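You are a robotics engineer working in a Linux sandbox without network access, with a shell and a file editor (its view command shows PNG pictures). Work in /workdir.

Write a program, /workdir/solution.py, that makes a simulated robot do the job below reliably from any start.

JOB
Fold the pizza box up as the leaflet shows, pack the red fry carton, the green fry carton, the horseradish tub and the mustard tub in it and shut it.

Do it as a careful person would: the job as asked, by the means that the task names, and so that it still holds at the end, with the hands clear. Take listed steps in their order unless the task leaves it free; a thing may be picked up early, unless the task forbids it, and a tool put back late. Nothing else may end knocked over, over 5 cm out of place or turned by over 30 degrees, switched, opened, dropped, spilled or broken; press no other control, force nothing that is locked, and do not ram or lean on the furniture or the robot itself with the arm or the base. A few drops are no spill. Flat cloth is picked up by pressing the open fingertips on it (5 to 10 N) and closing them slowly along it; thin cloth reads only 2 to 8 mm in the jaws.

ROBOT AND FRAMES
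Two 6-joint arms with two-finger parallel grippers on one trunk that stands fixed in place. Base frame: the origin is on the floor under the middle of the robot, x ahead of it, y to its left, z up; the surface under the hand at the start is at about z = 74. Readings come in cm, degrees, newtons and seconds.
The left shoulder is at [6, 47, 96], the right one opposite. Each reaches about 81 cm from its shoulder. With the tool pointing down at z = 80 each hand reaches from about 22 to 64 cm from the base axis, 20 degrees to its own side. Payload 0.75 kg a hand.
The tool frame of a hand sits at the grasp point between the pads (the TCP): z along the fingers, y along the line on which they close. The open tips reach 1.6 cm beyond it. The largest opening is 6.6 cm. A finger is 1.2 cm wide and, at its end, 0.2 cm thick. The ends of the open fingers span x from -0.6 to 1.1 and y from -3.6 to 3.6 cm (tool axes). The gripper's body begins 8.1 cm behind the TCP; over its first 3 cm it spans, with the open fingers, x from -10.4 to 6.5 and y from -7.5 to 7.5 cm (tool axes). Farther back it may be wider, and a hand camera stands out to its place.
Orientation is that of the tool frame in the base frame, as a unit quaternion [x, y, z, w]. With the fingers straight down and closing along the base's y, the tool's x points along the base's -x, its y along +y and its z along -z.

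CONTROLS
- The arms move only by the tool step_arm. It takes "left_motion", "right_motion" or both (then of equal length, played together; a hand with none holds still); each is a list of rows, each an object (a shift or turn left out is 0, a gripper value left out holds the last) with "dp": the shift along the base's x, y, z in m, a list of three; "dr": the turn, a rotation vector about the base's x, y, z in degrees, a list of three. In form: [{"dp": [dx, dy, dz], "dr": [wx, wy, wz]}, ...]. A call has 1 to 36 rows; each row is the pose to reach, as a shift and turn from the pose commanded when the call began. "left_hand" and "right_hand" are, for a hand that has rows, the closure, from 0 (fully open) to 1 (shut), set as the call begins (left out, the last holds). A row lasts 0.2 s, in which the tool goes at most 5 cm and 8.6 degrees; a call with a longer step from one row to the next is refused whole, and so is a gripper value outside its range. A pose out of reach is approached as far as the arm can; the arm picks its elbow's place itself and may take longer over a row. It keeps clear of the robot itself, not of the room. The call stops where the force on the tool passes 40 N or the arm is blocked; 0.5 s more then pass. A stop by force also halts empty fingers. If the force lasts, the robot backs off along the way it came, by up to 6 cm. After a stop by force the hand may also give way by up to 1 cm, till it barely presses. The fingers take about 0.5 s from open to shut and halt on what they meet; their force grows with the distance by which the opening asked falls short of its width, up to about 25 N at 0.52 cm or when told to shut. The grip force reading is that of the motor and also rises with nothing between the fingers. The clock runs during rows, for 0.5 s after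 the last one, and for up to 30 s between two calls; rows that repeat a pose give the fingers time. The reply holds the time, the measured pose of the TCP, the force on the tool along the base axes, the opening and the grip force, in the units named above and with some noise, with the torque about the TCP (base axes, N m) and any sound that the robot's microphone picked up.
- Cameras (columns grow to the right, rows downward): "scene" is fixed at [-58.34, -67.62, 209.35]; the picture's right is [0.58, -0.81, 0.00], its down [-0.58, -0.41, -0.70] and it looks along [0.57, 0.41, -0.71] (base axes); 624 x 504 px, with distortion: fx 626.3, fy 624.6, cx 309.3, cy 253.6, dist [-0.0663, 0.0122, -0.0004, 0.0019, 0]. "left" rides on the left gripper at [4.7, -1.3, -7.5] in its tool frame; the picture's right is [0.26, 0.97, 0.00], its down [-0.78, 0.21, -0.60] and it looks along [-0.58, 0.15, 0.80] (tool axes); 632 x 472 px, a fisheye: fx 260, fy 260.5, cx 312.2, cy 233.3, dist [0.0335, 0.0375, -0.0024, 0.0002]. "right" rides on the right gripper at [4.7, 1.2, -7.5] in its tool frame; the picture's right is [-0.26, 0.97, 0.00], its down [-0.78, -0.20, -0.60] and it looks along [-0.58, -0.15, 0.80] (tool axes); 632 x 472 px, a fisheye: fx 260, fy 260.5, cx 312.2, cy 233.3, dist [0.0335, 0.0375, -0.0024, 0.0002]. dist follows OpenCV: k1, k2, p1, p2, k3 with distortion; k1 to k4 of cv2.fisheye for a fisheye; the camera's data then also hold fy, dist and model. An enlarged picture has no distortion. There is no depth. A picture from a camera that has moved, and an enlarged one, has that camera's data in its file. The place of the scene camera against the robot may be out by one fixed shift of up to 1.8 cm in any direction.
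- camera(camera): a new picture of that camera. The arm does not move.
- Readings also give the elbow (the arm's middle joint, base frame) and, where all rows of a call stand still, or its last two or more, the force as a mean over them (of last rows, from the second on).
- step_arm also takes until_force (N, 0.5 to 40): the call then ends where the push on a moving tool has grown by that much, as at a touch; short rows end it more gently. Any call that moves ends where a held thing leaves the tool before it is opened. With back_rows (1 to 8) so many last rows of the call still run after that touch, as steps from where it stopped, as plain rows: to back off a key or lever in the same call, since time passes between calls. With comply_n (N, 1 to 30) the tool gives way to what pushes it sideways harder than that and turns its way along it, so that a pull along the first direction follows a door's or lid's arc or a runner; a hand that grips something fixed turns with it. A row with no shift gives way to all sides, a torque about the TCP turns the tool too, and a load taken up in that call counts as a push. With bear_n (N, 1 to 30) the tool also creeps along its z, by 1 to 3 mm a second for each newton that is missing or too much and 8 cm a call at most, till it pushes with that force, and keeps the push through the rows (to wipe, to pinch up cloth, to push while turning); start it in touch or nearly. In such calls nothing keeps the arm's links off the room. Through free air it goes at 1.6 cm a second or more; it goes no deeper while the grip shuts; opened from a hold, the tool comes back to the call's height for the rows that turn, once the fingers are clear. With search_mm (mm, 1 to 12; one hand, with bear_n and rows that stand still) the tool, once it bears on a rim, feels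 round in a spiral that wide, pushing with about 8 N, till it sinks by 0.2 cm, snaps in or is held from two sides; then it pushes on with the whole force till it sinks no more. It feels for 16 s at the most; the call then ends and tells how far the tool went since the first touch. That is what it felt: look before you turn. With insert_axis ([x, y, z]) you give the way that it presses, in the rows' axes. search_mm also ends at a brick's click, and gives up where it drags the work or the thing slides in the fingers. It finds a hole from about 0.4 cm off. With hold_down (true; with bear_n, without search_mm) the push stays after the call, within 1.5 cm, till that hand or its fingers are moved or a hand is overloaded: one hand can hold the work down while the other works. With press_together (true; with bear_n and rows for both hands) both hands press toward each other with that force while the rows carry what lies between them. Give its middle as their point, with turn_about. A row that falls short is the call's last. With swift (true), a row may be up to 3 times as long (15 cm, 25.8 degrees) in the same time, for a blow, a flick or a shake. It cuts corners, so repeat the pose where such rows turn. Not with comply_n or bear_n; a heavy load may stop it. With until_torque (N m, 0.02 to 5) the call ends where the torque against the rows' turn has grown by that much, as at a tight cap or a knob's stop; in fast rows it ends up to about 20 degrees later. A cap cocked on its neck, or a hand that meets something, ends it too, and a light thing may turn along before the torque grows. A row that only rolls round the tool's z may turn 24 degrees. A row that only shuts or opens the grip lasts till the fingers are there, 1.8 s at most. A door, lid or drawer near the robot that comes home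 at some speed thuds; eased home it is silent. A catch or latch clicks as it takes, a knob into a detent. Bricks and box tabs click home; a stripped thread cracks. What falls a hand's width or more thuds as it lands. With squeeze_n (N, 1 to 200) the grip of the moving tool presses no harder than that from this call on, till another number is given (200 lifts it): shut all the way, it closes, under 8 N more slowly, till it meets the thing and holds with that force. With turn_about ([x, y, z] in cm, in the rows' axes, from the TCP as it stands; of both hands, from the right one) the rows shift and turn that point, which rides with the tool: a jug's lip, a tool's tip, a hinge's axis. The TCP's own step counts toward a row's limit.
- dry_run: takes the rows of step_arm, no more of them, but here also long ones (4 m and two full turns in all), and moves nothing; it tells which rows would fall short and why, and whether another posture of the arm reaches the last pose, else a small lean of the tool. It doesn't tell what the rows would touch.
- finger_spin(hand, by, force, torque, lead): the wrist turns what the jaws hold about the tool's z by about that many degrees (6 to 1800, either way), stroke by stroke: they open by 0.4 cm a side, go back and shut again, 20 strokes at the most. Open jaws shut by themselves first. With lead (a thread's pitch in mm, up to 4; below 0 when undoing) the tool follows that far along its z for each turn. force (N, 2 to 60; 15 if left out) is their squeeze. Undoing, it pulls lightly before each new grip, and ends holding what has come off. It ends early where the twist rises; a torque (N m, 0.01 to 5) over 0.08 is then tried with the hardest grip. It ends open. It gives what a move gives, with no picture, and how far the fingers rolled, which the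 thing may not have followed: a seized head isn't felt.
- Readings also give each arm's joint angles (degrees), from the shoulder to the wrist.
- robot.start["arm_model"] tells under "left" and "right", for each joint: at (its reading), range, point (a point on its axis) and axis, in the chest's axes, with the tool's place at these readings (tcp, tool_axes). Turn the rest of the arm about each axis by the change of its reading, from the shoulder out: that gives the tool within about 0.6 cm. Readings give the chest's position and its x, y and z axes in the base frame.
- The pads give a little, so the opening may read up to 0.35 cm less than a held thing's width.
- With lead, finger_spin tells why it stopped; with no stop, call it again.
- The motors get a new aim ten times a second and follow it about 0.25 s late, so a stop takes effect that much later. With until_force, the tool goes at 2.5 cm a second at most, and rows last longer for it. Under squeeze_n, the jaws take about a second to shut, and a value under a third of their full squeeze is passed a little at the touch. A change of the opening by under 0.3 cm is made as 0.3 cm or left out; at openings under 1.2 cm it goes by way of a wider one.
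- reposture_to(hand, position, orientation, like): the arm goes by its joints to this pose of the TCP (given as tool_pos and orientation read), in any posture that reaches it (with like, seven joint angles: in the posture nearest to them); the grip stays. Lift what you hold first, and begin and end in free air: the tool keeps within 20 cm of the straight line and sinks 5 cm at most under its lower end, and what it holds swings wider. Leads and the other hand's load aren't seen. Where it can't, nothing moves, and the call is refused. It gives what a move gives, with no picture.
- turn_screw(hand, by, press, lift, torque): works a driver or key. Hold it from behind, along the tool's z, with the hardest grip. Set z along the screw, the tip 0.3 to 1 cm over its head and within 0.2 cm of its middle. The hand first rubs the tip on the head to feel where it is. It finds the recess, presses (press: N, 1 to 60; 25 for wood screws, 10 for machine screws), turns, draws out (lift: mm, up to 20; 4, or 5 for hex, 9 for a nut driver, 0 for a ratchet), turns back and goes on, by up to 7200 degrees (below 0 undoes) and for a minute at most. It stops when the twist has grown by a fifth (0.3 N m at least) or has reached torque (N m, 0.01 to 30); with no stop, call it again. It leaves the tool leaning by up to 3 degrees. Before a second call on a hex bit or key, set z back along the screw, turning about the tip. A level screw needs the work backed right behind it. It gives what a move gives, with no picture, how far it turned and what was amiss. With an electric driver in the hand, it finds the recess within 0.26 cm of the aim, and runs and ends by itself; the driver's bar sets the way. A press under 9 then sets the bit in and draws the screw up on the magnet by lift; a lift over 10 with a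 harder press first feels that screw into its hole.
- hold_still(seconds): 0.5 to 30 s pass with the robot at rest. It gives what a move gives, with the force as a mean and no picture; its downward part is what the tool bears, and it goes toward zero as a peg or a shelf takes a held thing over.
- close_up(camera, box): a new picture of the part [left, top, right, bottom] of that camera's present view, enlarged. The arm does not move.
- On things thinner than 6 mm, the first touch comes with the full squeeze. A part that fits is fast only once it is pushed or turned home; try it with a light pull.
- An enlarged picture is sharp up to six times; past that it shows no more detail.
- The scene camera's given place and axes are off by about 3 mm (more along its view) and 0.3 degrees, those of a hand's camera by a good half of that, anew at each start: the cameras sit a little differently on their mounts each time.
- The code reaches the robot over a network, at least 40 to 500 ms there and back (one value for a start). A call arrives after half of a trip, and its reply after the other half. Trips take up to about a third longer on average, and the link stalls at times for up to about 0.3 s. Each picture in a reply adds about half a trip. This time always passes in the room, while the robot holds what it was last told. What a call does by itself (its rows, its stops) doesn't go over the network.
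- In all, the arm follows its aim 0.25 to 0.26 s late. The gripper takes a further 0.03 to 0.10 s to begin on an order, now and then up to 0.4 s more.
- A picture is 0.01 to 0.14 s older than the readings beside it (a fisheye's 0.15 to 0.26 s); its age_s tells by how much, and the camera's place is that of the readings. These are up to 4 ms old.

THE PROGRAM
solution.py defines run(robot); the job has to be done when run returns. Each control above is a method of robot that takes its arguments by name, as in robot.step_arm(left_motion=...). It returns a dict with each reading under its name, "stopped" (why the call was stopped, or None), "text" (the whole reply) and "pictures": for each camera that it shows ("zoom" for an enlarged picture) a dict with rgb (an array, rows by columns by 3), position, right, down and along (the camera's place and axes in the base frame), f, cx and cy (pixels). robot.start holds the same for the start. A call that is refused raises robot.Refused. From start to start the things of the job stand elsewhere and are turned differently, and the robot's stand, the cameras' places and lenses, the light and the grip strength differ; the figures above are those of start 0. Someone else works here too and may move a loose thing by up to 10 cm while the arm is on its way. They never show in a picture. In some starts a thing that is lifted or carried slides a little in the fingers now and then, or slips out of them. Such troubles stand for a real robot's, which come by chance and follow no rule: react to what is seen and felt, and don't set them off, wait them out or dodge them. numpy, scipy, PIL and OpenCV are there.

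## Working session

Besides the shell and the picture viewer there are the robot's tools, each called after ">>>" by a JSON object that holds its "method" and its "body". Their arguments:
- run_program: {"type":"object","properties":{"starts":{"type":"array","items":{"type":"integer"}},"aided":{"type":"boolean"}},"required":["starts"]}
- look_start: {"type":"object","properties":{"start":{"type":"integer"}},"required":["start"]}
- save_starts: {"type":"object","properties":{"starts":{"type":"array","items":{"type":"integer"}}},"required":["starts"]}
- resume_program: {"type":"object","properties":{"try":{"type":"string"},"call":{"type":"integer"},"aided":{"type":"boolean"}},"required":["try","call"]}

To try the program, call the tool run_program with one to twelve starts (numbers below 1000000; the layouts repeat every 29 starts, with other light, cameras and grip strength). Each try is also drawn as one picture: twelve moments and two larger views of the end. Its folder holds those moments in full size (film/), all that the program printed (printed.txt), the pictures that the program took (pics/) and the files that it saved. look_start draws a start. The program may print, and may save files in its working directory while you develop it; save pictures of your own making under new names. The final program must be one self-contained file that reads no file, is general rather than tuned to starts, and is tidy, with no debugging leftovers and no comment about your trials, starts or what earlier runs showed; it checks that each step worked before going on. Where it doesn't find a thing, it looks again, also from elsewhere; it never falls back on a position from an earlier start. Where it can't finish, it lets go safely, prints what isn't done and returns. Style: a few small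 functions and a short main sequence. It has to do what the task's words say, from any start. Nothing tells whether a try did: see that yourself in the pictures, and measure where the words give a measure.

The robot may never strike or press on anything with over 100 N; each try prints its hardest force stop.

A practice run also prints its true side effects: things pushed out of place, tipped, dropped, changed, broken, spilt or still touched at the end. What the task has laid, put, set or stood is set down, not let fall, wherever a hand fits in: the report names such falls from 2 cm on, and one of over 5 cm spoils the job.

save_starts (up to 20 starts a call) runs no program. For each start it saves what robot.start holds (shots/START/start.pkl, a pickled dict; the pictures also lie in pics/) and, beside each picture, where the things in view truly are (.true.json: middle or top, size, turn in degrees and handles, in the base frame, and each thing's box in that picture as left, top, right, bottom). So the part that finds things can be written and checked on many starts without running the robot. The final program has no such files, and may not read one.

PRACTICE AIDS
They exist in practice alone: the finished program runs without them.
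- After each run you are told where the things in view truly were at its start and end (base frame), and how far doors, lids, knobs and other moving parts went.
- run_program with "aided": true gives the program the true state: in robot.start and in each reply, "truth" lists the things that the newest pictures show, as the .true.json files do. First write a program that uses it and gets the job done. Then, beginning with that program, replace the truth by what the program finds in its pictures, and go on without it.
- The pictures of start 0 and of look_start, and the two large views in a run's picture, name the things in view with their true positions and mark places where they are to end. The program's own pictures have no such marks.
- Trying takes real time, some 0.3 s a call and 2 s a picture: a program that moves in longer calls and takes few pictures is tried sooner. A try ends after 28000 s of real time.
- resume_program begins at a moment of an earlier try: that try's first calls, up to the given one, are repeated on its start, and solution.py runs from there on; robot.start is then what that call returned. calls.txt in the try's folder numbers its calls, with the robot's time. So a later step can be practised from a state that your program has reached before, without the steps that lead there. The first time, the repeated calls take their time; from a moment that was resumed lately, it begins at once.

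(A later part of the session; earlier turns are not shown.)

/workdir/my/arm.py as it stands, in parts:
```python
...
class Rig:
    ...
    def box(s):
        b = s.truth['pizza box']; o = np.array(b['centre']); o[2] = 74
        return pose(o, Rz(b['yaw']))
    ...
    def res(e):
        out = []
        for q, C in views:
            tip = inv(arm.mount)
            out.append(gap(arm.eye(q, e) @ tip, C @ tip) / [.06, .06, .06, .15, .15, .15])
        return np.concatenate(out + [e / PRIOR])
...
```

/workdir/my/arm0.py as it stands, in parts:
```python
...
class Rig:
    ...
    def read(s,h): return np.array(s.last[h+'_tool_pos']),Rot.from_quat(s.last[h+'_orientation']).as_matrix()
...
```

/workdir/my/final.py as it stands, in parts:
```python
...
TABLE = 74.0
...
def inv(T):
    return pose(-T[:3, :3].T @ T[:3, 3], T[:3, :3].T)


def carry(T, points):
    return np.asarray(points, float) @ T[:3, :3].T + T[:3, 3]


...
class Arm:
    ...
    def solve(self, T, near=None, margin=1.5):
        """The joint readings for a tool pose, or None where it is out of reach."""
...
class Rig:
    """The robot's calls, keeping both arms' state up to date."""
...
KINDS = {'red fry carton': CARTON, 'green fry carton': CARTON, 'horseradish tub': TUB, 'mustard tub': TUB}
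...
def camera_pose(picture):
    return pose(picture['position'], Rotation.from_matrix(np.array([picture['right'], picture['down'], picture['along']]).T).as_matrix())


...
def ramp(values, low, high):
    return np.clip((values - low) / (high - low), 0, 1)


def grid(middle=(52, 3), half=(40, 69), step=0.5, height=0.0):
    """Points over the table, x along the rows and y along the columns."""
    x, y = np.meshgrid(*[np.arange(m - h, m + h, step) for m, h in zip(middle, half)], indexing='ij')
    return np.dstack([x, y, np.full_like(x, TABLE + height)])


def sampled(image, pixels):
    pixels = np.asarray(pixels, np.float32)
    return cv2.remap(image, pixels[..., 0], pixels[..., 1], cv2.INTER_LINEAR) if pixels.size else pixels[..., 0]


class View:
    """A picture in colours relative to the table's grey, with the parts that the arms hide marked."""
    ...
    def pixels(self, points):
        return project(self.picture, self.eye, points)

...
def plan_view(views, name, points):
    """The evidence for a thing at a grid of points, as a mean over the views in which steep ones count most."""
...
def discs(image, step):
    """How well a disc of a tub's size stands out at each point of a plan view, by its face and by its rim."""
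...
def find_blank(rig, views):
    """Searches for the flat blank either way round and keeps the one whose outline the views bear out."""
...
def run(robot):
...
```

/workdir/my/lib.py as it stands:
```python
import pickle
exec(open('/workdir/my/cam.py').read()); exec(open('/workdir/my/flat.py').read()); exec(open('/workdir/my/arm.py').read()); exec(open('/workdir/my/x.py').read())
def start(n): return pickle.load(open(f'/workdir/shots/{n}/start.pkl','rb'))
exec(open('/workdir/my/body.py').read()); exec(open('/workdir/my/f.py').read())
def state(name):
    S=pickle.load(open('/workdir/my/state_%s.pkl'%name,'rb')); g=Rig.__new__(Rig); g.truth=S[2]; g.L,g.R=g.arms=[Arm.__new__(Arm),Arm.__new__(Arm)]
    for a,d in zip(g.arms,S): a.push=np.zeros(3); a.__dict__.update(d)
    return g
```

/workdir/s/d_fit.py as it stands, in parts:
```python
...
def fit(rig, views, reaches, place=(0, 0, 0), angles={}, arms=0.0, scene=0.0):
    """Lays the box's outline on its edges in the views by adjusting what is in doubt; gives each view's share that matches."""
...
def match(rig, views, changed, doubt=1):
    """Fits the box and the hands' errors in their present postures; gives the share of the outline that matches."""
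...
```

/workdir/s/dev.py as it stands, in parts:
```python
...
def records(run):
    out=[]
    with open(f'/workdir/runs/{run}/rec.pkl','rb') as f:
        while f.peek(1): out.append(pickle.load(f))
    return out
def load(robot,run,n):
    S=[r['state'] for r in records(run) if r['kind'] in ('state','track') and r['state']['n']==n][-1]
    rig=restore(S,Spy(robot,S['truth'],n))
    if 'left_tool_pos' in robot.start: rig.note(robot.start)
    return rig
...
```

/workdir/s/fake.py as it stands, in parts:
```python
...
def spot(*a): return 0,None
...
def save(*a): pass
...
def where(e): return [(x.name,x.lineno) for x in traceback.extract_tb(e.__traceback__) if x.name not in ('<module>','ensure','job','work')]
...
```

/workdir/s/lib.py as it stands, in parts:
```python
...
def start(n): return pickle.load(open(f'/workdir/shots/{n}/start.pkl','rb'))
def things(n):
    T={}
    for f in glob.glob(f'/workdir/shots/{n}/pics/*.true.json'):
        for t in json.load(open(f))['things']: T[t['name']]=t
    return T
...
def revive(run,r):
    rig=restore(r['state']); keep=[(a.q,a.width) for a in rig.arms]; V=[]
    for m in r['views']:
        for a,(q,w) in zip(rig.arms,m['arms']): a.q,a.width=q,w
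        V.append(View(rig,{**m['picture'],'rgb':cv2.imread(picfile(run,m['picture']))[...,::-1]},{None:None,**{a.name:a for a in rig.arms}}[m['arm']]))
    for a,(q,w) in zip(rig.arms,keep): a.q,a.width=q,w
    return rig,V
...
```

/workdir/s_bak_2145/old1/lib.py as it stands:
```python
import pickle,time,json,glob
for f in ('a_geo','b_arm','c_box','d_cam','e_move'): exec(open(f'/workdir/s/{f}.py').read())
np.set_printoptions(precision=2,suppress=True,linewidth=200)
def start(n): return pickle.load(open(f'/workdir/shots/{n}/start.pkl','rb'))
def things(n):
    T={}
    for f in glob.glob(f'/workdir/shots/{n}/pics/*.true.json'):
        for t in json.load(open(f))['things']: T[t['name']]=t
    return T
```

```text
truly, at the start (base frame, cm): pizza box middle [32.7, 16.4, 74.1], turned -169.0 degrees; red fry carton middle [29.1, -25.1, 75.2], turned -156.0 degrees; pizza box inside top [32.7, 16.2, 74.3], turned -169.0 degrees; green fry carton middle [52.4, -21.5, 75.2], turned 24.0 degrees; horseradish tub middle [44.3, 47.4, 75.3], turned 135.0 degrees; mustard tub middle [32.2, 43.5, 75.3], turned -103.0 degrees; pizza box left front ear middle [41.8, 30.7, 74.1], turned to -0.0 degrees (shut 90.0, open 0.0); pizza box right lid wing middle [26.9, -9.8, 74.1], turned to 0.0 degrees (shut 90.0, open 0.0); pizza box right back ear middle [23.5, 2.0, 74.1], turned to 0.0 degrees (shut 90.0, open 0.0); pizza box lid middle [37.4, -7.3, 74.1], turned to 0.0 degrees (shut 90.0, open 0.0); pizza box back wall middle [35.1, 4.3, 74.1], turned to -0.0 degrees (shut 90.0, open 0.0); pizza box inner wall middle [29.1, 34.3, 74.1], turned to -0.0 degrees (shut 90.0, open 0.0); pizza box wall top middle [29.7, 31.4, 74.1], turned to -0.0 degrees (shut 90.0, open 0.0);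 pizza box front wall middle [30.3, 28.5, 74.1], turned to -0.0 degrees (shut 90.0, open 0.0); pizza box left side middle [44.3, 18.7, 74.1], turned to 0.0 degrees (shut 90.0, open 0.0); pizza box lid flap middle [39.7, -18.4, 74.1], turned to 0.0 degrees (shut 90.0, open 0.0)
truly, at the end (base frame, cm): pizza box middle [36.4, 3.8, 74.1], turned -176.0 degrees; pizza box inside top [36.4, 3.6, 74.3], turned -176.0 degrees; blue peg tin middle [37.0, -41.0, 75.5], turned -90.0 degrees; clothes peg middle [36.0, -50.5, 74.5], turned -90.0 degrees; pizza box wall top middle [35.8, 13.1, 79.5], turned to 80.8 degrees (shut 90.0, open 0.0); pizza box right front ear middle [29.6, 12.7, 76.8], turned to 89.6 degrees (shut 90.0, open 0.0); pizza box front wall middle [35.8, 13.4, 76.8], turned to 89.5 degrees (shut 90.0, open 0.0); pizza box lid flap middle [35.9, 12.3, 77.6], turned to 88.4 degrees (shut 90.0, open 0.0); pizza box inner wall middle [35.8, 12.7, 76.9], turned to 98.4 degrees (shut 90.0, open 0.0); breaded fry middle [32.3, 66.7, 75.3], turned -93.0 degrees; pizza box right back ear middle [30.7, -5.9, 76.8], turned to 90.7 degrees (shut 90.0, open 0.0); red napkin middle [58.1, -47.4, 75.8], its own corners [[59.9, -48.1, 74.8], [63.3, -55.5, 75.0], [55.9, -58.9, 74.1], [47.9, -37.2, 74.1]], 33% lying open; pizza box back wall middle [37.0, -6.0, 76.8], turned to 87.7 degrees (shut 90.0, open 0.0); pizza box right lid wing middle [28.0, 2.9, 77.6], turned to 98.4 degrees (shut 90.0, open 0.0); pizza box right side middle [27.2, 3.2, 76.8], turned to 89.2 degrees (shut 90.0, open 0.0); pizza box lid middle [36.4, 3.1, 79.6], turned to 91.2 degrees (shut 90.0, open 0.0)
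truly, parts that move: pizza box left front ear turns from 90 (shut) to 0 (open) degrees: -0 at the start, -72 to 148.4 on the way, 89.6 at the end; pizza box right lid wing turns from 90 (shut) to 0 (open) degrees: 0 at the start, -0.2 to 172 on the way, 98.4 at the end; pizza box right back ear turns from 90 (shut) to 0 (open) degrees: 0 at the start, -65 to 172 on the way, 90.7 at the end; pizza box lid turns from 90 (shut) to 0 (open) degrees: 0 at the start, -8.5 to 91.2 on the way, 91.2 at the end; pizza box back wall turns from 90 (shut) to 0 (open) degrees: -0 at the start, -0.4 to 90.7 on the way, 87.7 at the end; pizza box inner wall turns from 90 (shut) to 0 (open) degrees: -0 at the start, -0 to 109.8 on the way, 98.4 at the end; pizza box wall top turns from 90 (shut) to 0 (open) degrees: -0 at the start, -0 to 97 on the way, 80.8 at the end; pizza box front wall turns from 90 (shut) to 0 (open) degrees: -0 at the start, -0.3 to 90.5 on the way, 89.5 at the end

start 249: the program ran to its end; ended at 1119 s after 494 calls; force stops 0; side effects: none; picture: runs/091_start249/film.png
truly, at the start (base frame, cm): pizza box middle [47.1, 7.2, 74.1], turned 179.0 degrees; red fry carton middle [38.3, -42.6, 75.2], turned -58.0 degrees; pizza box inside top [47.1, 7.0, 74.3], turned 179.0 degrees; green fry carton middle [52.7, -42.8, 75.2], turned -122.0 degrees; horseradish tub middle [56.7, 33.4, 75.3], turned 105.0 degrees; mustard tub middle [71.0, 19.5, 75.3], turned 4.0 degrees; pizza box right lid wing middle [36.1, -17.2, 74.1], turned to 0.0 degrees (shut 90.0, open 0.0); pizza box right back ear middle [35.2, -5.0, 74.1], turned to 0.0 degrees (shut 90.0, open 0.0); pizza box lid middle [46.9, -17.0, 74.1], turned to 0.0 degrees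 (shut 90.0, open 0.0); breaded fry middle [42.3, 62.3, 75.3], turned -88.0 degrees; pizza box back wall middle [47.0, -5.2, 74.1], turned to -0.0 degrees (shut 90.0, open 0.0); breaded fry middle [42.3, 57.1, 75.3], turned -92.0 degrees; pizza box right side middle [35.3, 7.3, 74.1], turned to 0.0 degrees (shut 90.0, open 0.0); pizza box lid flap middle [46.8, -28.3, 74.1], turned to 0.0 degrees (shut 90.0, open 0.0); breaded fry middle [42.3, 51.9, 75.3], turned -89.0 degrees; pizza box left lid wing middle [57.7, -17.4, 74.1], turned to 0.0 degrees (shut 90.0, open 0.0)
truly, at the end (base frame, cm): pizza box middle [35.5, 4.3, 74.1], turned -173.0 degrees; pizza box inside top [35.5, 4.1, 74.3], turned -173.0 degrees; breaded fry middle [42.3, 46.7, 75.3], turned -93.0 degrees; breaded fry middle [42.3, 51.9, 75.3], turned -89.0 degrees; pizza box wall top middle [34.3, 13.5, 79.5], turned to 80.1 degrees (shut 90.0, open 0.0); pizza box right front ear middle [28.1, 12.7, 76.8], turned to 89.6 degrees (shut 90.0, open 0.0); pizza box front wall middle [34.3, 13.9, 76.8], turned to 89.6 degrees (shut 90.0, open 0.0); pizza box inner wall middle [34.4, 13.2, 77.0], turned to 99.0 degrees (shut 90.0, open 0.0); breaded fry middle [42.3, 57.1, 75.3], turned -92.0 degrees; pizza box lid flap middle [34.4, 12.7, 76.6], turned to 85.7 degrees (shut 90.0, open 0.0); steel fry tray middle [49.0, 54.5, 74.6], turned -90.0 degrees; breaded fry middle [42.3, 62.3, 75.3], turned -88.0 degrees; breaded fry middle [55.7, 46.7, 75.3], turned -89.0 degrees; blue peg tin middle [47.0, -61.0, 75.5], turned -90.0 degrees; pizza box right back ear middle [30.5, -5.8, 76.8], turned to 89.5 degrees (shut 90.0, open 0.0); breaded fry middle [55.7, 51.9, 75.3], turned -92.0 degrees
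truly, parts that move: pizza box right lid wing turns from 90 (shut) to 0 (open) degrees: 0 at the start, 0 to 172 on the way, 98.1 at the end; pizza box right back ear turns from 90 (shut) to 0 (open) degrees: 0 at the start, -44 to 172 on the way, 89.5 at the end; pizza box lid turns from 90 (shut) to 0 (open) degrees: 0 at the start, -11.3 to 94.1 on the way, 94.1 at the end; pizza box back wall turns from 90 (shut) to 0 (open) degrees: -0 at the start, -0 to 90.7 on the way, 87.9 at the end; pizza box right side turns from 90 (shut) to 0 (open) degrees: 0 at the start, 0 to 150.6 on the way, 89.6 at the end; pizza box lid flap turns from 90 (shut) to 0 (open) degrees: 0 at the start, -23.9 to 115.1 on the way, 85.7 at the end; pizza box left lid wing turns from 90 (shut) to 0 (open) degrees: 0 at the start, 0 to 172 on the way, 97.9 at the end; pizza box right front ear turns from 90 (shut) to 0 (open) degrees: -0 at the start, -44.1 to 152.3 on the way, 89.6 at the end

start 253: the program ran to its end; ended at 1121 s after 594 calls; force stops 0; side effects: none; picture: runs/091_start253/film.png
truly, at the start (base frame, cm): pizza box middle [47.3, 10.6, 74.1], turned -171.0 degrees; red fry carton middle [45.9, -32.2, 75.2], turned 116.0 degrees; pizza box inside top [47.4, 10.4, 74.3], turned -171.0 degrees; green fry carton middle [74.9, -34.6, 75.2], turned 176.0 degrees; horseradish tub middle [33.5, 36.8, 75.3], turned 165.0 degrees; mustard tub middle [62.8, 39.2, 75.3], turned -115.0 degrees; pizza box right back ear middle [37.5, -3.3, 74.1], turned to 0.0 degrees (shut 90.0, open 0.0); pizza box right lid wing middle [40.3, -15.2, 74.1], turned to 0.0 degrees (shut 90.0, open 0.0); pizza box back wall middle [49.2, -1.6, 74.1], turned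 to -0.0 degrees (shut 90.0, open 0.0); pizza box right side middle [35.6, 8.8, 74.1], turned to 0.0 degrees (shut 90.0, open 0.0); pizza box lid middle [50.9, -13.3, 74.1], turned to 0.0 degrees (shut 90.0, open 0.0); pizza box right front ear middle [33.8, 21.0, 74.1], turned to -0.0 degrees (shut 90.0, open 0.0); pizza box front wall middle [45.5, 22.8, 74.1], turned to -0.0 degrees (shut 90.0, open 0.0); pizza box wall top middle [45.1, 25.7, 74.1], turned to -0.0 degrees (shut 90.0, open 0.0); pizza box lid flap middle [52.6, -24.5, 74.1], turned to 0.0 degrees (shut 90.0, open 0.0); pizza box inner wall middle [44.6, 28.7, 74.1], turned to -0.0 degrees (shut 90.0, open 0.0)
truly, at the end (base frame, cm): pizza box middle [35.6, 3.3, 74.1], turned -174.0 degrees; pizza box inside top [35.6, 3.1, 74.3], turned -174.0 degrees; pizza box wall top middle [34.6, 12.6, 79.5], turned to 80.6 degrees (shut 90.0, open 0.0); breaded fry middle [42.3, 56.7, 75.3], turned -93.0 degrees; blue peg tin middle [47.0, -51.0, 75.5], turned -90.0 degrees; pizza box right front ear middle [28.4, 11.9, 76.8], turned to 89.6 degrees (shut 90.0, open 0.0); pizza box front wall middle [34.5, 12.9, 76.8], turned to 89.5 degrees (shut 90.0, open 0.0); pizza box inner wall middle [34.6, 12.2, 76.9], turned to 98.5 degrees (shut 90.0, open 0.0); pizza box lid flap middle [34.7, 11.8, 77.4], turned to 88.5 degrees (shut 90.0, open 0.0); breaded fry middle [42.3, 61.9, 75.3], turned -89.0 degrees; pizza box right back ear middle [30.4, -6.7, 76.8], turned to 89.6 degrees (shut 90.0, open 0.0); pizza box back wall middle [36.6, -6.4, 76.8], turned to 88.1 degrees (shut 90.0, open 0.0); breaded fry middle [42.3, 67.1, 75.3], turned -92.0 degrees; breaded fry middle [55.7, 56.7, 75.3], turned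 -89.0 degrees; pizza box lid middle [35.7, 2.6, 79.5], turned to 91.2 degrees (shut 90.0, open 0.0); steel fry tray middle [49.0, 64.5, 74.6], turned -90.0 degrees
truly, parts that move: pizza box right back ear turns from 90 (shut) to 0 (open) degrees: 0 at the start, -58.8 to 172 on the way, 89.6 at the end; pizza box right lid wing turns from 90 (shut) to 0 (open) degrees: 0 at the start, 0 to 172 on the way, 97.4 at the end; pizza box back wall turns from 90 (shut) to 0 (open) degrees: -0 at the start, -0.2 to 90.8 on the way, 88.1 at the end; pizza box right side turns from 90 (shut) to 0 (open) degrees: 0 at the start, 0 to 154.8 on the way, 89.2 at the end; pizza box lid turns from 90 (shut) to 0 (open) degrees: 0 at the start, -6.3 to 91.2 on the way, 91.2 at the end; pizza box right front ear turns from 90 (shut) to 0 (open) degrees: -0 at the start, -58.8 to 151.8 on the way, 89.6 at the end; pizza box front wall turns from 90 (shut) to 0 (open) degrees: -0 at the start, -0.3 to 90.3 on the way, 89.5 at the end; pizza box wall top turns from 90 (shut) to 0 (open) degrees: -0 at the start, -0 to 96.1 on the way, 80.6 at the end
```

```bash
cd /workdir/runs/091_start242/pics; ls *.png | tr '\n' ' '; python3 - <<'E'
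from PIL import Image, ImageDraw
import glob
fs=sorted(glob.glob('*.png'))
W=320;H=240
im=Image.new('RGB',(6*W,((len(fs)+5)//6)*H))
for i,f in enumerate(fs):
    a=Image.open(f).convert('RGB'); a.thumbnail((W,H)); im.paste(a,((i%6)*W,(i//6)*H)); ImageDraw.Draw(im).text(((i%6)*W+3,(i//6)*H+3),f,fill='yellow')
im.save('/workdir/my/a.png')
E
```

```text
000_left.png 000_right.png 000_scene.png 004_left.png 008_right.png 011_left.png 015_right.png 019_left.png 023_right.png 027_zoom.png 028_zoom.png 029_left.png 030_right.png 031_zoom.png 033_zoom.png 035_zoom.png 036_left.png 037_right.png 040_zoom.png 042_zoom.png 043_left.png 044_right.png 048_zoom.png 049_zoom.png 050_left.png 051_right.png 
```

View /workdir/my/a.png

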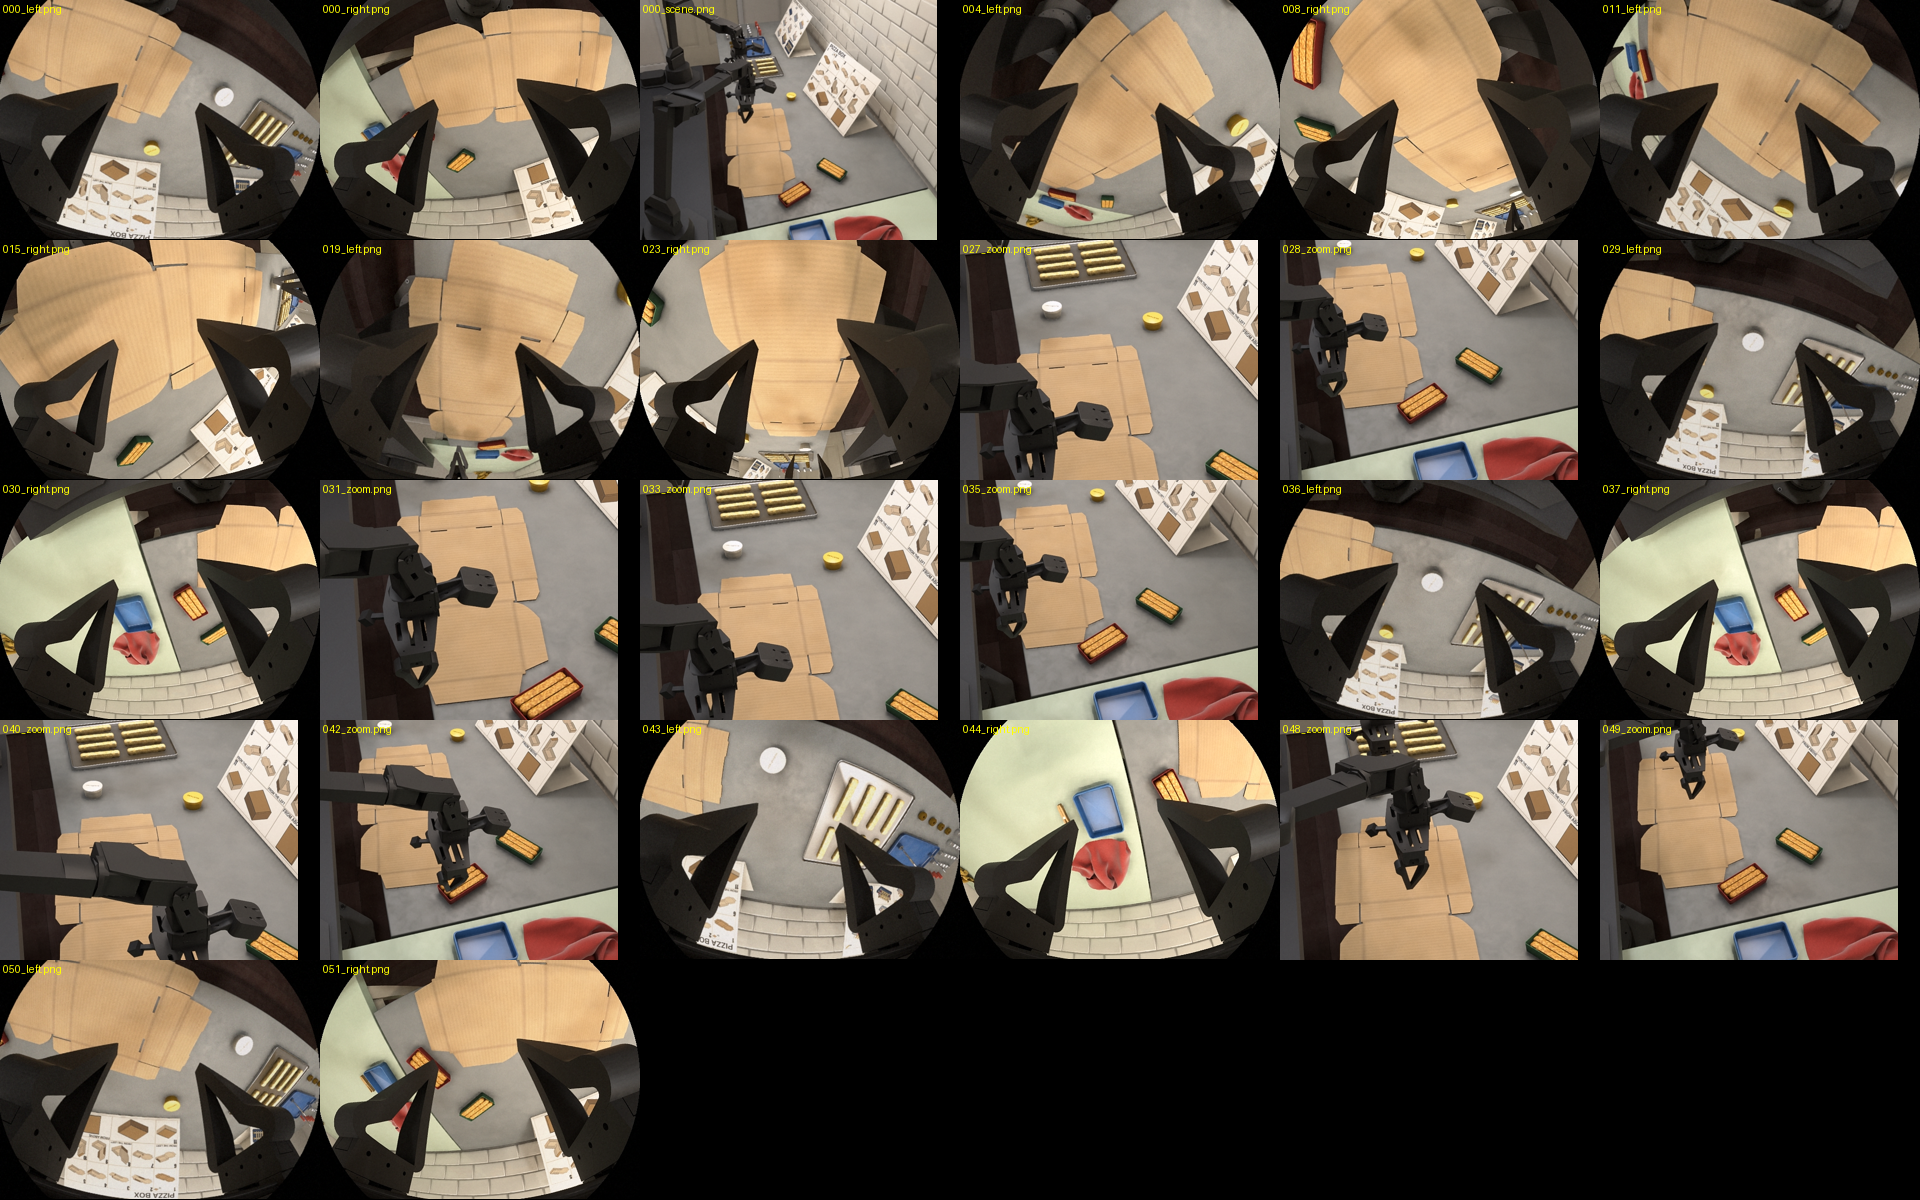

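>>> {"method": "save_starts", "body": {"starts": [242]}}

```text
shots/242: start.pkl, pics/000_scene.true.json, pics/000_right.true.json, pics/000_left.true.json
```

```bash
cd /workdir/s; cat > rp.py <<'E'
exec(open('/workdir/s/lib.py').read())
cv2.setNumThreads(1)
class R: pass
class Replay:
    def __init__(s,run):
        s.run=run; robot=R(); robot.start=start(int(run.split('start')[1])); s.rig=Rig(robot)
        s.nums=sorted(int(f.split('/')[-1].split('_')[0]) for f in glob.glob(f'/workdir/runs/{run}/pics/*.json') if '/000_' not in f)
    def pic(s,n):
        f=glob.glob(f'/workdir/runs/{s.run}/pics/{n:03d}_*.json')[0]
        return {**json.load(open(f)),'rgb':cv2.imread(f[:-4]+'png')[...,::-1]}, f.split('_')[-1][:-5]
    def setarm(s,n):
        p,cam=s.pic(n); arm=s.rig.arms[cam=='right']; e=arm.error; arm.error=np.zeros(15)
        arm.q=arm.solve(camera_pose(p)@inv(arm.mount),margin=0); arm.goal=arm.q.copy(); arm.error=e
        return arm
    def view(s,n):
        p,cam=s.pic(n); return View(s.rig,p,None if cam=='zoom' else s.setarm(n))
    def overview(s,N):
        s.setarm(N[2]); s.setarm(N[3]); return [s.view(n) for n in N]
    def survey(s):
        rig=s.rig; N=s.nums
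        views=[View(rig, rig.scene)] + [View(rig, rig.robot.start['pictures'][arm.name], arm) for arm in rig.arms]
        find_blank(rig,views); views+=[s.view(n) for n in N[:6]]; views+=s.overview(N[6:11])
        s.shares=fit(rig, views, (2, 1.2, 0.7, 0.4, 0.3), (1, 1, 2), arms=1, scene=1)
        for arm in rig.arms: arm.learnt=arm.error
        return views
E
cat > t24.py <<'E'
exec(open('rp.py').read())
P=Replay('091_start242'); V=P.survey(); rig=P.rig; print(P.shares)
sets=[V]+[P.overview(P.nums[k:k+4]) for k in (11,15,19)]
pickle.dump((rig.arms,sets),open('/tmp/s242.pkl','wb'))
for S in sets:
    print([(n[:4],*np.round(np.r_[spot(S,n,grid(height=KINDS[n].height))],2)) if 0 else (n[:4],round(float((r:=spot(S,n,grid(height=KINDS[n].height)))[0]),2),np.round(r[1],1).tolist()) for n in KINDS])
pts=np.array([(61.9+a,28+b,TABLE+2.7) for a,b in ((1.3,0),(-1.3,0),(0,1.3),(0,-1.3),(1,1),(-1,-1),(1,-1),(-1,1))])
card=carry(rig.box.floor,[(0,0,0),(3,3,0),(-3,-3,0),(0,-6,0),(0,20,0)])
for v in V:
    f=lambda p:np.array([np.median(sampled(im,v.pixels(p)[None])) for im in (v.warmth,v.redness,v.light,v.seen)])
    print(v.arm and v.arm.name,f(pts),f(card),'%.2f'%spot([v],'mustard tub',grid((62,28),(10,10),.2,2.7))[0])
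E
time python3 t24.py
```

```text
[0.92 0.91 0.87 0.85 0.87 0.88 0.86 0.86 0.85 0.91 0.92 0.69 0.76 0.93]
[('red ', 0.84, [46.5, -33.5, 22.0]), ('gree', 0.85, [64.0, -25.0, 124.0]), ('hors', 0.8, [37.5, 39.5, 0.0]), ('must', 0.68, [61.5, 28.0, 0.0])]
[('red ', 0.88, [46.5, -33.5, 22.0]), ('gree', 0.85, [64.0, -25.0, 124.0]), ('hors', 0.8, [37.5, 39.5, 0.0]), ('must', 0.68, [61.5, 28.5, 0.0])]
[('red ', 0.71, [47.0, -33.5, 22.0]), ('gree', 0.77, [64.5, -25.5, 124.0]), ('hors', 0.77, [37.5, 39.5, 0.0]), ('must', 0.63, [61.5, 28.0, 0.0])]
[('red ', 0.85, [46.5, -33.5, 22.0]), ('gree', 0.87, [64.0, -25.0, 124.0]), ('hors', 0.8, [37.5, 39.5, 0.0]), ('must', 0.63, [61.0, 28.0, 0.0])]
None [0.75 0.07 0.38 1.  ] [0.43 0.18 0.08 1.  ] 0.65
left [0.49 0.01 0.35 1.  ] [0.4  0.17 0.08 1.  ] 0.66
right [ 0.25  0.09 -1.69  0.  ] [0.4  0.16 0.15 1.  ] 0.09
left [0.46 0.   0.38 1.  ] [0.44 0.18 0.09 1.  ] 0.68
right [ 0.33 -0.01  0.46  1.  ] [0.4  0.16 0.21 1.  ] 0.57
left [0.51 0.01 0.3  1.  ] [0.41 0.17 0.04 1.  ] 0.66
right [ 0.37  0.16 -1.5   0.  ] [0.37 0.15 0.26 1.  ] 0.15
left [-0.08 -0.02 -3.6   0.  ] [0.43 0.17 0.07 1.  ] 0.25
right [ 0.18  0.06 -1.49  0.5 ] [0.41 0.16 0.24 1.  ] 0.20
None [0.73 0.06 0.4  1.  ] [0.42 0.17 0.14 1.  ] 0.64
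None [0.73 0.06 0.4  1.  ] [0.42 0.17 0.13 1.  ] 0.65
left [ 0.46 -0.    0.31  1.  ] [0.39 0.15 0.1  0.  ] 0.67
right [-0.05 -0.01 -0.4   0.  ] [0.32 0.1  0.34 1.  ] 0.00
None [0.12 0.   0.08 0.2 ] [0.42 0.17 0.14 1.  ] 0.68
real	0m25.776s
user	0m32.715s
sys	0m1.121s
```

```bash
cd /workdir/s; python3 - <<'E'
import re,glob,collections,numpy as np
first=collections.defaultdict(list); later=collections.defaultdict(list)
for f in sorted(glob.glob('/workdir/runs/08[0-8]*/res.txt')):
    seen=set()
    for l in open(f):
        m=re.match(r'find (\w+) \w+( carton)? ([-\d.]+)',l)
        if m:
            (later if m[1] in seen else first)[m[1]].append((float(m[3]),f.split('/')[3])); seen.add(m[1])
for D in (first,later):
    for k,v in D.items(): print(k,len(v),'median',np.median([x for x,_ in v]),[(x,r[-3:]) for x,r in sorted(v)[:8]])
E
cat > t25.py <<'E'
exec(open('/workdir/s/lib.py').read())
import os
cv2.setNumThreads(1)
runs=[r for r in sorted(os.listdir('/workdir/runs')) if re.match(r'08[4568]',r)][int(sys.argv[1])::2]
for run in runs:
    r=[r for r in records(run) if r['kind']=='find'][0]
    rig,V=revive(run,r); out=[]
    for name in ('horseradish tub','mustard tub'):
        if name not in r['truth']: continue
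        c=r['truth'][name]['centre'][:2]; P=grid(height=2.7); near=np.linalg.norm(P[...,:2]-c,axis=2)<5
        for S in (V,V[9:13]):
            s=discs(plan_view(S,name,P),.5); k=np.argmax(np.where(near,-9,s)); out.append('%.2f/%.2f %s'%(s[near].max(),s[~near].max(),P.reshape(-1,3)[k,:2].round().astype(int)))
    print(run,*out,flush=True)
E
export OMP_NUM_THREADS=1 OPENBLAS_NUM_THREADS=1; time (python3 t25.py 0 > /tmp/a0 & python3 t25.py 1 > /tmp/a1; wait); sort /tmp/a0 /tmp/a1
```

```text
red 72 median 0.85 [(0.75, '129'), (0.76, 't42'), (0.76, 't58'), (0.76, 't92'), (0.76, '121'), (0.76, '154'), (0.77, '158'), (0.78, 't44')]
green 72 median 0.83 [(0.61, '100'), (0.62, '196'), (0.66, '123'), (0.66, '190'), (0.68, '165'), (0.69, 't66'), (0.7, 't49'), (0.7, 't55')]
horseradish 72 median 0.88 [(0.66, 't90'), (0.73, 't44'), (0.76, '123'), (0.78, 't89'), (0.78, '188'), (0.79, 't32'), (0.81, '135'), (0.81, '177')]
mustard 72 median 0.825 [(0.68, '123'), (0.74, 't32'), (0.74, '108'), (0.74, '158'), (0.75, 't95'), (0.75, '195'), (0.77, 't42'), (0.77, 't65')]
red 359 median 0.9 [(0.61, 't58'), (0.69, 't55'), (0.69, '149'), (0.69, '149'), (0.72, 't66'), (0.73, 't59'), (0.74, 't55'), (0.74, 't56')]
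green 382 median 0.825 [(0.35, '108'), (0.36, 't38'), (0.37, '123'), (0.44, 't66'), (0.44, 't95'), (0.45, 't95'), (0.48, 't66'), (0.49, 't35')]
horseradish 167 median 0.86 [(0.48, '128'), (0.57, 't90'), (0.64, 't90'), (0.68, 't90'), (0.7, 't95'), (0.71, '153'), (0.73, '165'), (0.74, 't44')]
mustard 183 median 0.86 [(0.44, '164'), (0.56, 't66'), (0.56, '164'), (0.58, 't68'), (0.64, 't55'), (0.66, 't44'), (0.69, '138'), (0.69, '196')]
084_start100 0.84/0.57 [ 22 -40] 0.87/0.61 [ 22 -40] 0.77/0.55 [ 46 -29] 0.81/0.56 [ 46 -29]
084_start101 0.91/0.59 [64 15] 0.89/0.62 [55 60] 0.88/0.60 [ 41 -31] 0.88/0.49 [ 42 -32]
084_start106 0.84/0.51 [80 16] 0.88/0.56 [52 56] 0.82/0.54 [ 66 -33] 0.80/0.56 [ 50 -32]
084_start108 0.87/0.59 [66 14] 0.88/0.56 [81 10] 0.74/0.53 [ 47 -32] 0.77/0.60 [ 48 -32]
084_start109 0.90/0.54 [36 60] 0.89/0.57 [68 20] 0.85/0.56 [ 62 -28] 0.80/0.52 [ 37 -30]
084_start113 0.83/0.56 [ 64 -36] 0.84/0.55 [ 64 -36] 0.86/0.50 [ 40 -25] 0.73/0.48 [ 63 -27]
084_start87 0.89/0.60 [ 46 -52] 0.91/0.61 [ 46 -53] 0.88/0.54 [ 32 -30] 0.89/0.44 [ 44 -31]
084_start89 0.82/0.64 [12 32] 0.84/0.57 [ 45 -52] 0.88/0.47 [ 32 -21] 0.88/0.49 [ 58 -20]
084_start90 0.65/0.60 [ 67 -12] 0.54/0.57 [ 68 -12] 0.79/0.52 [ 72 -24] 0.80/0.54 [ 72 -24]
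084_start92 0.86/0.61 [72 -8] 0.85/0.60 [72 -8] 0.87/0.54 [ 70 -20] 0.86/0.57 [ 50 -36]
084_start95 0.86/0.55 [ 68 -13] 0.84/0.54 [ 63 -36] 0.75/0.54 [ 38 -26] 0.77/0.49 [ 69 -23]
084_start99 0.87/0.57 [ 54 -36] 0.89/0.56 [ 53 -36] 0.89/0.50 [ 28 -22] 0.89/0.47 [ 30 -28]
085_start121 0.89/0.59 [72 -8] 0.88/0.57 [72 -8] 0.86/0.53 [ 50 -36] 0.88/0.56 [ 50 -36]
085_start123 0.77/0.53 [68 -2] 0.71/0.53 [68 -2] 0.68/0.57 [ 44 -36] 0.66/0.58 [ 44 -36]
085_start128 0.85/0.59 [68 -4] 0.86/0.53 [62 26] 0.85/0.50 [ 28 -24] 0.84/0.47 [36 30]
085_start129 0.86/0.60 [74 22] 0.89/0.57 [ 22 -40] 0.78/0.54 [ 46 -28] 0.81/0.58 [ 46 -29]
085_start132 0.89/0.59 [ 70 -12] 0.90/0.54 [ 70 -12] 0.85/0.53 [ 40 -29] 0.84/0.52 [ 40 -28]
085_start134 0.93/0.60 [76 -7] 0.94/0.59 [76 -7] 0.89/0.56 [ 46 -30] 0.90/0.55 [ 46 -30]
085_start135 0.83/0.56 [ 68 -45] 0.87/0.59 [ 22 -44] 0.79/0.50 [ 50 -32] 0.77/0.52 [ 45 -32]
085_start138 0.91/0.57 [ 46 -53] 0.90/0.61 [55 60] 0.81/0.58 [ 38 -32] 0.81/0.58 [ 40 -34]
085_start140 0.88/0.58 [ 72 -19] 0.91/0.59 [ 43 -51] 0.89/0.47 [ 37 -35] 0.89/0.44 [ 37 -35]
085_start141 0.96/0.58 [68 12] 1.03/0.55 [ 46 -54] 0.82/0.48 [ 58 -29] 0.80/0.57 [ 58 -26]
085_start142 0.86/0.57 [ 64 -36] 0.85/0.56 [ 64 -36] 0.86/0.42 [ 39 -26] 0.70/0.41 [ 37 -52]
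085_start144 0.94/0.59 [66 12] 0.91/0.60 [66 22] 0.80/0.54 [ 34 -28] 0.78/0.49 [ 66 -33]
086_start146 0.90/0.55 [ 64 -23] 0.90/0.54 [ 52 -58] 0.81/0.55 [ 41 -30] 0.82/0.48 [ 41 -30]
086_start149 0.87/0.60 [ 54 -66] 0.87/0.54 [67 21] 0.81/0.47 [ 69 -28] 0.86/0.44 [ 69 -28]
086_start151 0.88/0.62 [ 51 -57] 0.87/0.58 [73  8] 0.86/0.48 [ 34 -22] 0.81/0.48 [ 75 -24]
086_start153 0.85/0.63 [ 67 -13] 0.83/0.61 [ 73 -10] 0.79/0.51 [ 70 -22] 0.78/0.51 [ 70 -23]
086_start154 0.89/0.60 [36 56] 0.86/0.67 [36 56] 0.82/0.57 [ 62 -29] 0.83/0.66 [ 48 -34]
086_start155 0.87/0.57 [ 64 -46] 0.84/0.58 [ 56 -60] 0.81/0.52 [ 49 -33] 0.80/0.54 [ 48 -33]
086_start156 0.93/0.54 [ 58 -46] 0.92/0.52 [ 58 -46] 0.81/0.45 [ 40 -31] 0.82/0.47 [ 42 -36]
086_start158 0.88/0.58 [54 66] 0.86/0.61 [ 22 -40] 0.74/0.55 [ 66 -26] 0.80/0.55 [ 46 -30]
086_start160 0.90/0.56 [ 63 -46] 0.90/0.52 [ 62 -46] 0.79/0.50 [ 69 -27] 0.79/0.53 [ 52 -35]
086_start164 0.92/0.62 [12 11] 0.93/0.54 [ 22 -44] 0.90/0.50 [ 46 -32] 0.90/0.50 [ 46 -32]
086_start165 0.91/0.59 [40 56] 0.91/0.63 [ 52 -58] 0.88/0.61 [ 41 -32] 0.88/0.56 [ 41 -32]
086_start172 0.89/0.59 [72 20] 0.90/0.58 [ 75 -18] 0.84/0.55 [ 46 -33] 0.86/0.57 [ 46 -33]
088_start174 0.90/0.63 [12 28] 0.90/0.54 [ 46 -52] 0.89/0.50 [ 31 -30] 0.89/0.47 [ 31 -31]
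088_start176 0.83/0.59 [ 59 -38] 0.88/0.54 [ 54 -37] 0.88/0.53 [ 31 -22] 0.85/0.51 [ 58 -20]
088_start177 0.82/0.58 [ 68 -12] 0.76/0.56 [ 68 -12] 0.81/0.48 [ 72 -24] 0.81/0.46 [ 72 -24]
088_start179 0.88/0.57 [71 -9] 0.87/0.55 [ 56 -60] 0.77/0.54 [ 70 -22] 0.77/0.58 [ 70 -22]
088_start181 0.86/0.57 [70 35] 0.85/0.56 [ 50 -57] 0.81/0.57 [ 43 -35] 0.83/0.59 [ 43 -36]
088_start186 0.90/0.58 [67 -4] 0.91/0.54 [67 -4] 0.91/0.52 [ 30 -26] 0.91/0.50 [ 30 -26]
088_start188 0.78/0.57 [ 66 -22] 0.78/0.54 [ 66 -22] 0.80/0.54 [ 41 -32] 0.80/0.55 [ 41 -32]
088_start190 0.92/0.67 [ 57 -61] 0.91/0.69 [ 57 -61] 0.78/0.52 [ 40 -30] 0.79/0.51 [ 38 -34]
088_start191 0.87/0.56 [70  3] 0.89/0.52 [ 68 -34] 0.80/0.52 [ 36 -44] 0.72/0.51 [ 40 -42]
088_start192 0.83/0.56 [77 30] 0.85/0.55 [77 30] 0.91/0.60 [ 46 -30] 0.92/0.61 [ 46 -30]
088_start195 0.85/0.66 [ 51 -58] 0.86/0.65 [ 51 -58] 0.74/0.55 [ 74 -32] 0.73/0.60 [ 48 -32]
088_start196 0.89/0.59 [66  8] 0.88/0.57 [ 20 -40] 0.81/0.59 [ 62 -28] 0.77/0.57 [ 60 -28]
real	0m30.507s
user	0m50.224s
sys	0m6.889s
```

```bash
cd /workdir/s; cat > t26.py <<'E'
exec(open('/workdir/s/lib.py').read())
import os
cv2.setNumThreads(1)
runs=[r for r in sorted(os.listdir('/workdir/runs')) if re.match(r'08[0-8]',r) and os.path.exists(f'/workdir/runs/{r}/rec.pkl')][int(sys.argv[1])::2]
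out=[]; P=grid(height=2.7)
def add(run,sets,T):
    for name in ('horseradish tub','mustard tub'):
        if name in T:
            for k,S in enumerate(sets): out.append((run,name,k,plan_view(S,name,P).astype(np.float32),T[name]['centre'][:2],[T[n]['centre'][:2] for n in KINDS if 'carton' in n and n in T]))
for run in runs:
    F=[r for r in records(run) if r['kind']=='find']
    if not F or len(F[0]['views'])<13 or not F[0]['truth']: continue
    try: rig,V=revive(run,F[0])
    except Exception as e: print(run,e); continue
    add(run,(V,V[9:13]),F[0]['truth'])
if sys.argv[1]=='0':
    arms,sets=pickle.load(open('/tmp/s242.pkl','rb')); add('091_start242',sets,things(242))
pickle.dump(out,open(f'/tmp/plans{sys.argv[1]}.pkl','wb')); print(len(out))
E
export OMP_NUM_THREADS=1 OPENBLAS_NUM_THREADS=1; time (python3 t26.py 0 & python3 t26.py 1; wait)
cat > t27.py <<'E'
exec(open('/workdir/s/lib.py').read())
D=pickle.load(open('/tmp/plans0.pkl','rb'))+pickle.load(open('/tmp/plans1.pkl','rb')); P=grid(height=2.7); step=.5
def parts(image,n=6):
    half = int(4.55 / step)
    offsets = np.mgrid[-half:half + 1, -half:half + 1] * step
    radius = np.hypot(*offsets) + 1e-6
    face, beyond = (ramp(edge - radius, -step / 2, step / 2) for edge in (2.55, 4.05))
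    ring, rim = beyond - face, np.exp(-((radius - 2.55) / 0.3) ** 2)
    slopes = np.array(np.gradient(cv2.GaussianBlur(image, (0, 0), 0.2 / step), step))
    slopes /= np.maximum(np.hypot(*slopes), 0.5)
    R = -sum(cv2.filter2D(slope, -1, rim * offset / radius) for slope, offset in zip(slopes, offsets)) / rim.sum()
    ang=np.arctan2(*offsets); sec=[np.maximum(0,np.cos(ang-a))**6 for a in np.arange(8)*np.pi/4]
    W=np.array([cv2.filter2D(image,-1,ring*s/(ring*s).sum()) for s in sec]); Fs=np.array([cv2.filter2D(image,-1,face*s/(face*s).sum()) for s in sec])
    return R,cv2.filter2D(image,-1,face/face.sum()),cv2.filter2D(image,-1,ring/ring.sum()),W,Fs
forms={'now':lambda R,F,G,W,Fs:R/2+(F-G)/4,
 'worst':lambda R,F,G,W,Fs:R/2+(F-W.max(0))/4,
 'minface':lambda R,F,G,W,Fs:R/2+(Fs.min(0)-G)/4,
 'both':lambda R,F,G,W,Fs:R/2+(Fs.min(0)-W.max(0))/4,
 'both2':lambda R,F,G,W,Fs:R/2+(Fs.min(0)-np.maximum(W.max(0),0))/4,
 'mf0':lambda R,F,G,W,Fs:R/2+(Fs.min(0)-np.maximum(G,0))/4,
 'rim':lambda R,F,G,W,Fs:R,
}
res={}
for run,name,k,im,c,cartons in D:
    p=parts(im); near=np.linalg.norm(P[...,:2]-c,axis=2); far=near>5
    off=far&np.all([np.linalg.norm(P[...,:2]-cc,axis=2)>6 for cc in cartons],0)
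    for f,fn in forms.items():
        s=fn(*p); res.setdefault((name,f),[]).append((s[near<1.5].max(),s[far].max(),s[off].max(),run[-3:]))
for key,v in res.items():
    a=np.array([x[:3] for x in v])
    print(key[0][:4],key[1].ljust(8),'true',np.sort(a[:,0])[:6],'%.2f'%np.median(a[:,0]),'false',np.sort(a[:,1])[::-1][:4],'%.2f'%np.median(a[:,1]),'masked',np.sort(a[:,2])[::-1][:3],'gap',np.sort(a[:,0]-a[:,1])[:4])
E
python3 t27.py
```

```text
144
152
hors now      true [0.54 0.65 0.68 0.71 0.72 0.76] 0.87 false [0.69 0.69 0.68 0.67] 0.58 masked [0.69 0.69 0.68] gap [-0.04 -0.02  0.05  0.1 ]
hors worst    true [0.39 0.53 0.56 0.63 0.64 0.67] 0.80 false [0.57 0.56 0.55 0.55] 0.42 masked [0.57 0.56 0.55] gap [-0.05  0.1   0.16  0.19]
hors minface  true [0.47 0.57 0.6  0.71 0.72 0.72] 0.84 false [0.66 0.66 0.64 0.62] 0.53 masked [0.66 0.66 0.64] gap [-0.06 -0.04  0.02  0.07]
hors both     true [0.32 0.45 0.47 0.58 0.63 0.64] 0.76 false [0.51 0.49 0.49 0.48] 0.36 masked [0.51 0.49 0.49] gap [-0.06  0.04  0.12  0.19]
hors both2    true [0.32 0.45 0.47 0.58 0.58 0.62] 0.75 false [0.51 0.49 0.49 0.48] 0.36 masked [0.51 0.49 0.49] gap [-0.06  0.04  0.12  0.19]
hors mf0      true [0.47 0.57 0.58 0.6  0.62 0.63] 0.79 false [0.59 0.59 0.59 0.58] 0.52 masked [0.59 0.59 0.59] gap [-0.04  0.02  0.08  0.08]
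hors rim      true [0.62 0.8  0.87 0.88 0.93 0.93] 0.97 false [0.85 0.82 0.81 0.8 ] 0.69 masked [0.85 0.82 0.81] gap [-0.01  0.06  0.11  0.15]
must now      true [0.63 0.63 0.66 0.68 0.68 0.68] 0.82 false [0.66 0.64 0.62 0.62] 0.53 masked [0.53 0.52 0.51] gap [0.08 0.11 0.13 0.14]
must worst    true [0.38 0.46 0.46 0.48 0.49 0.51] 0.72 false [0.48 0.47 0.45 0.45] 0.38 masked [0.44 0.42 0.4 ] gap [0.02 0.04 0.07 0.12]
must minface  true [0.48 0.55 0.56 0.57 0.63 0.64] 0.79 false [0.6  0.59 0.58 0.56] 0.48 masked [0.51 0.49 0.46] gap [-0.    0.02  0.04  0.16]
must both     true [0.33 0.34 0.41 0.43 0.44 0.45] 0.68 false [0.41 0.4  0.4  0.39] 0.32 masked [0.37 0.37 0.37] gap [0.03 0.04 0.04 0.09]
must both2    true [0.33 0.33 0.37 0.38 0.41 0.43] 0.63 false [0.41 0.4  0.4  0.39] 0.32 masked [0.32 0.29 0.29] gap [0.01 0.02 0.04 0.08]
must mf0      true [0.33 0.37 0.38 0.44 0.5  0.5 ] 0.65 false [0.55 0.54 0.53 0.49] 0.37 masked [0.32 0.29 0.29] gap [-0.06 -0.06  0.07  0.09]
must rim      true [0.63 0.68 0.73 0.75 0.76 0.77] 0.93 false [0.83 0.81 0.81 0.81] 0.69 masked [0.71 0.71 0.7 ] gap [-0.01 -0.01  0.03  0.07]
real	0m36.377s
user	1m0.653s
sys	0m6.690s
```

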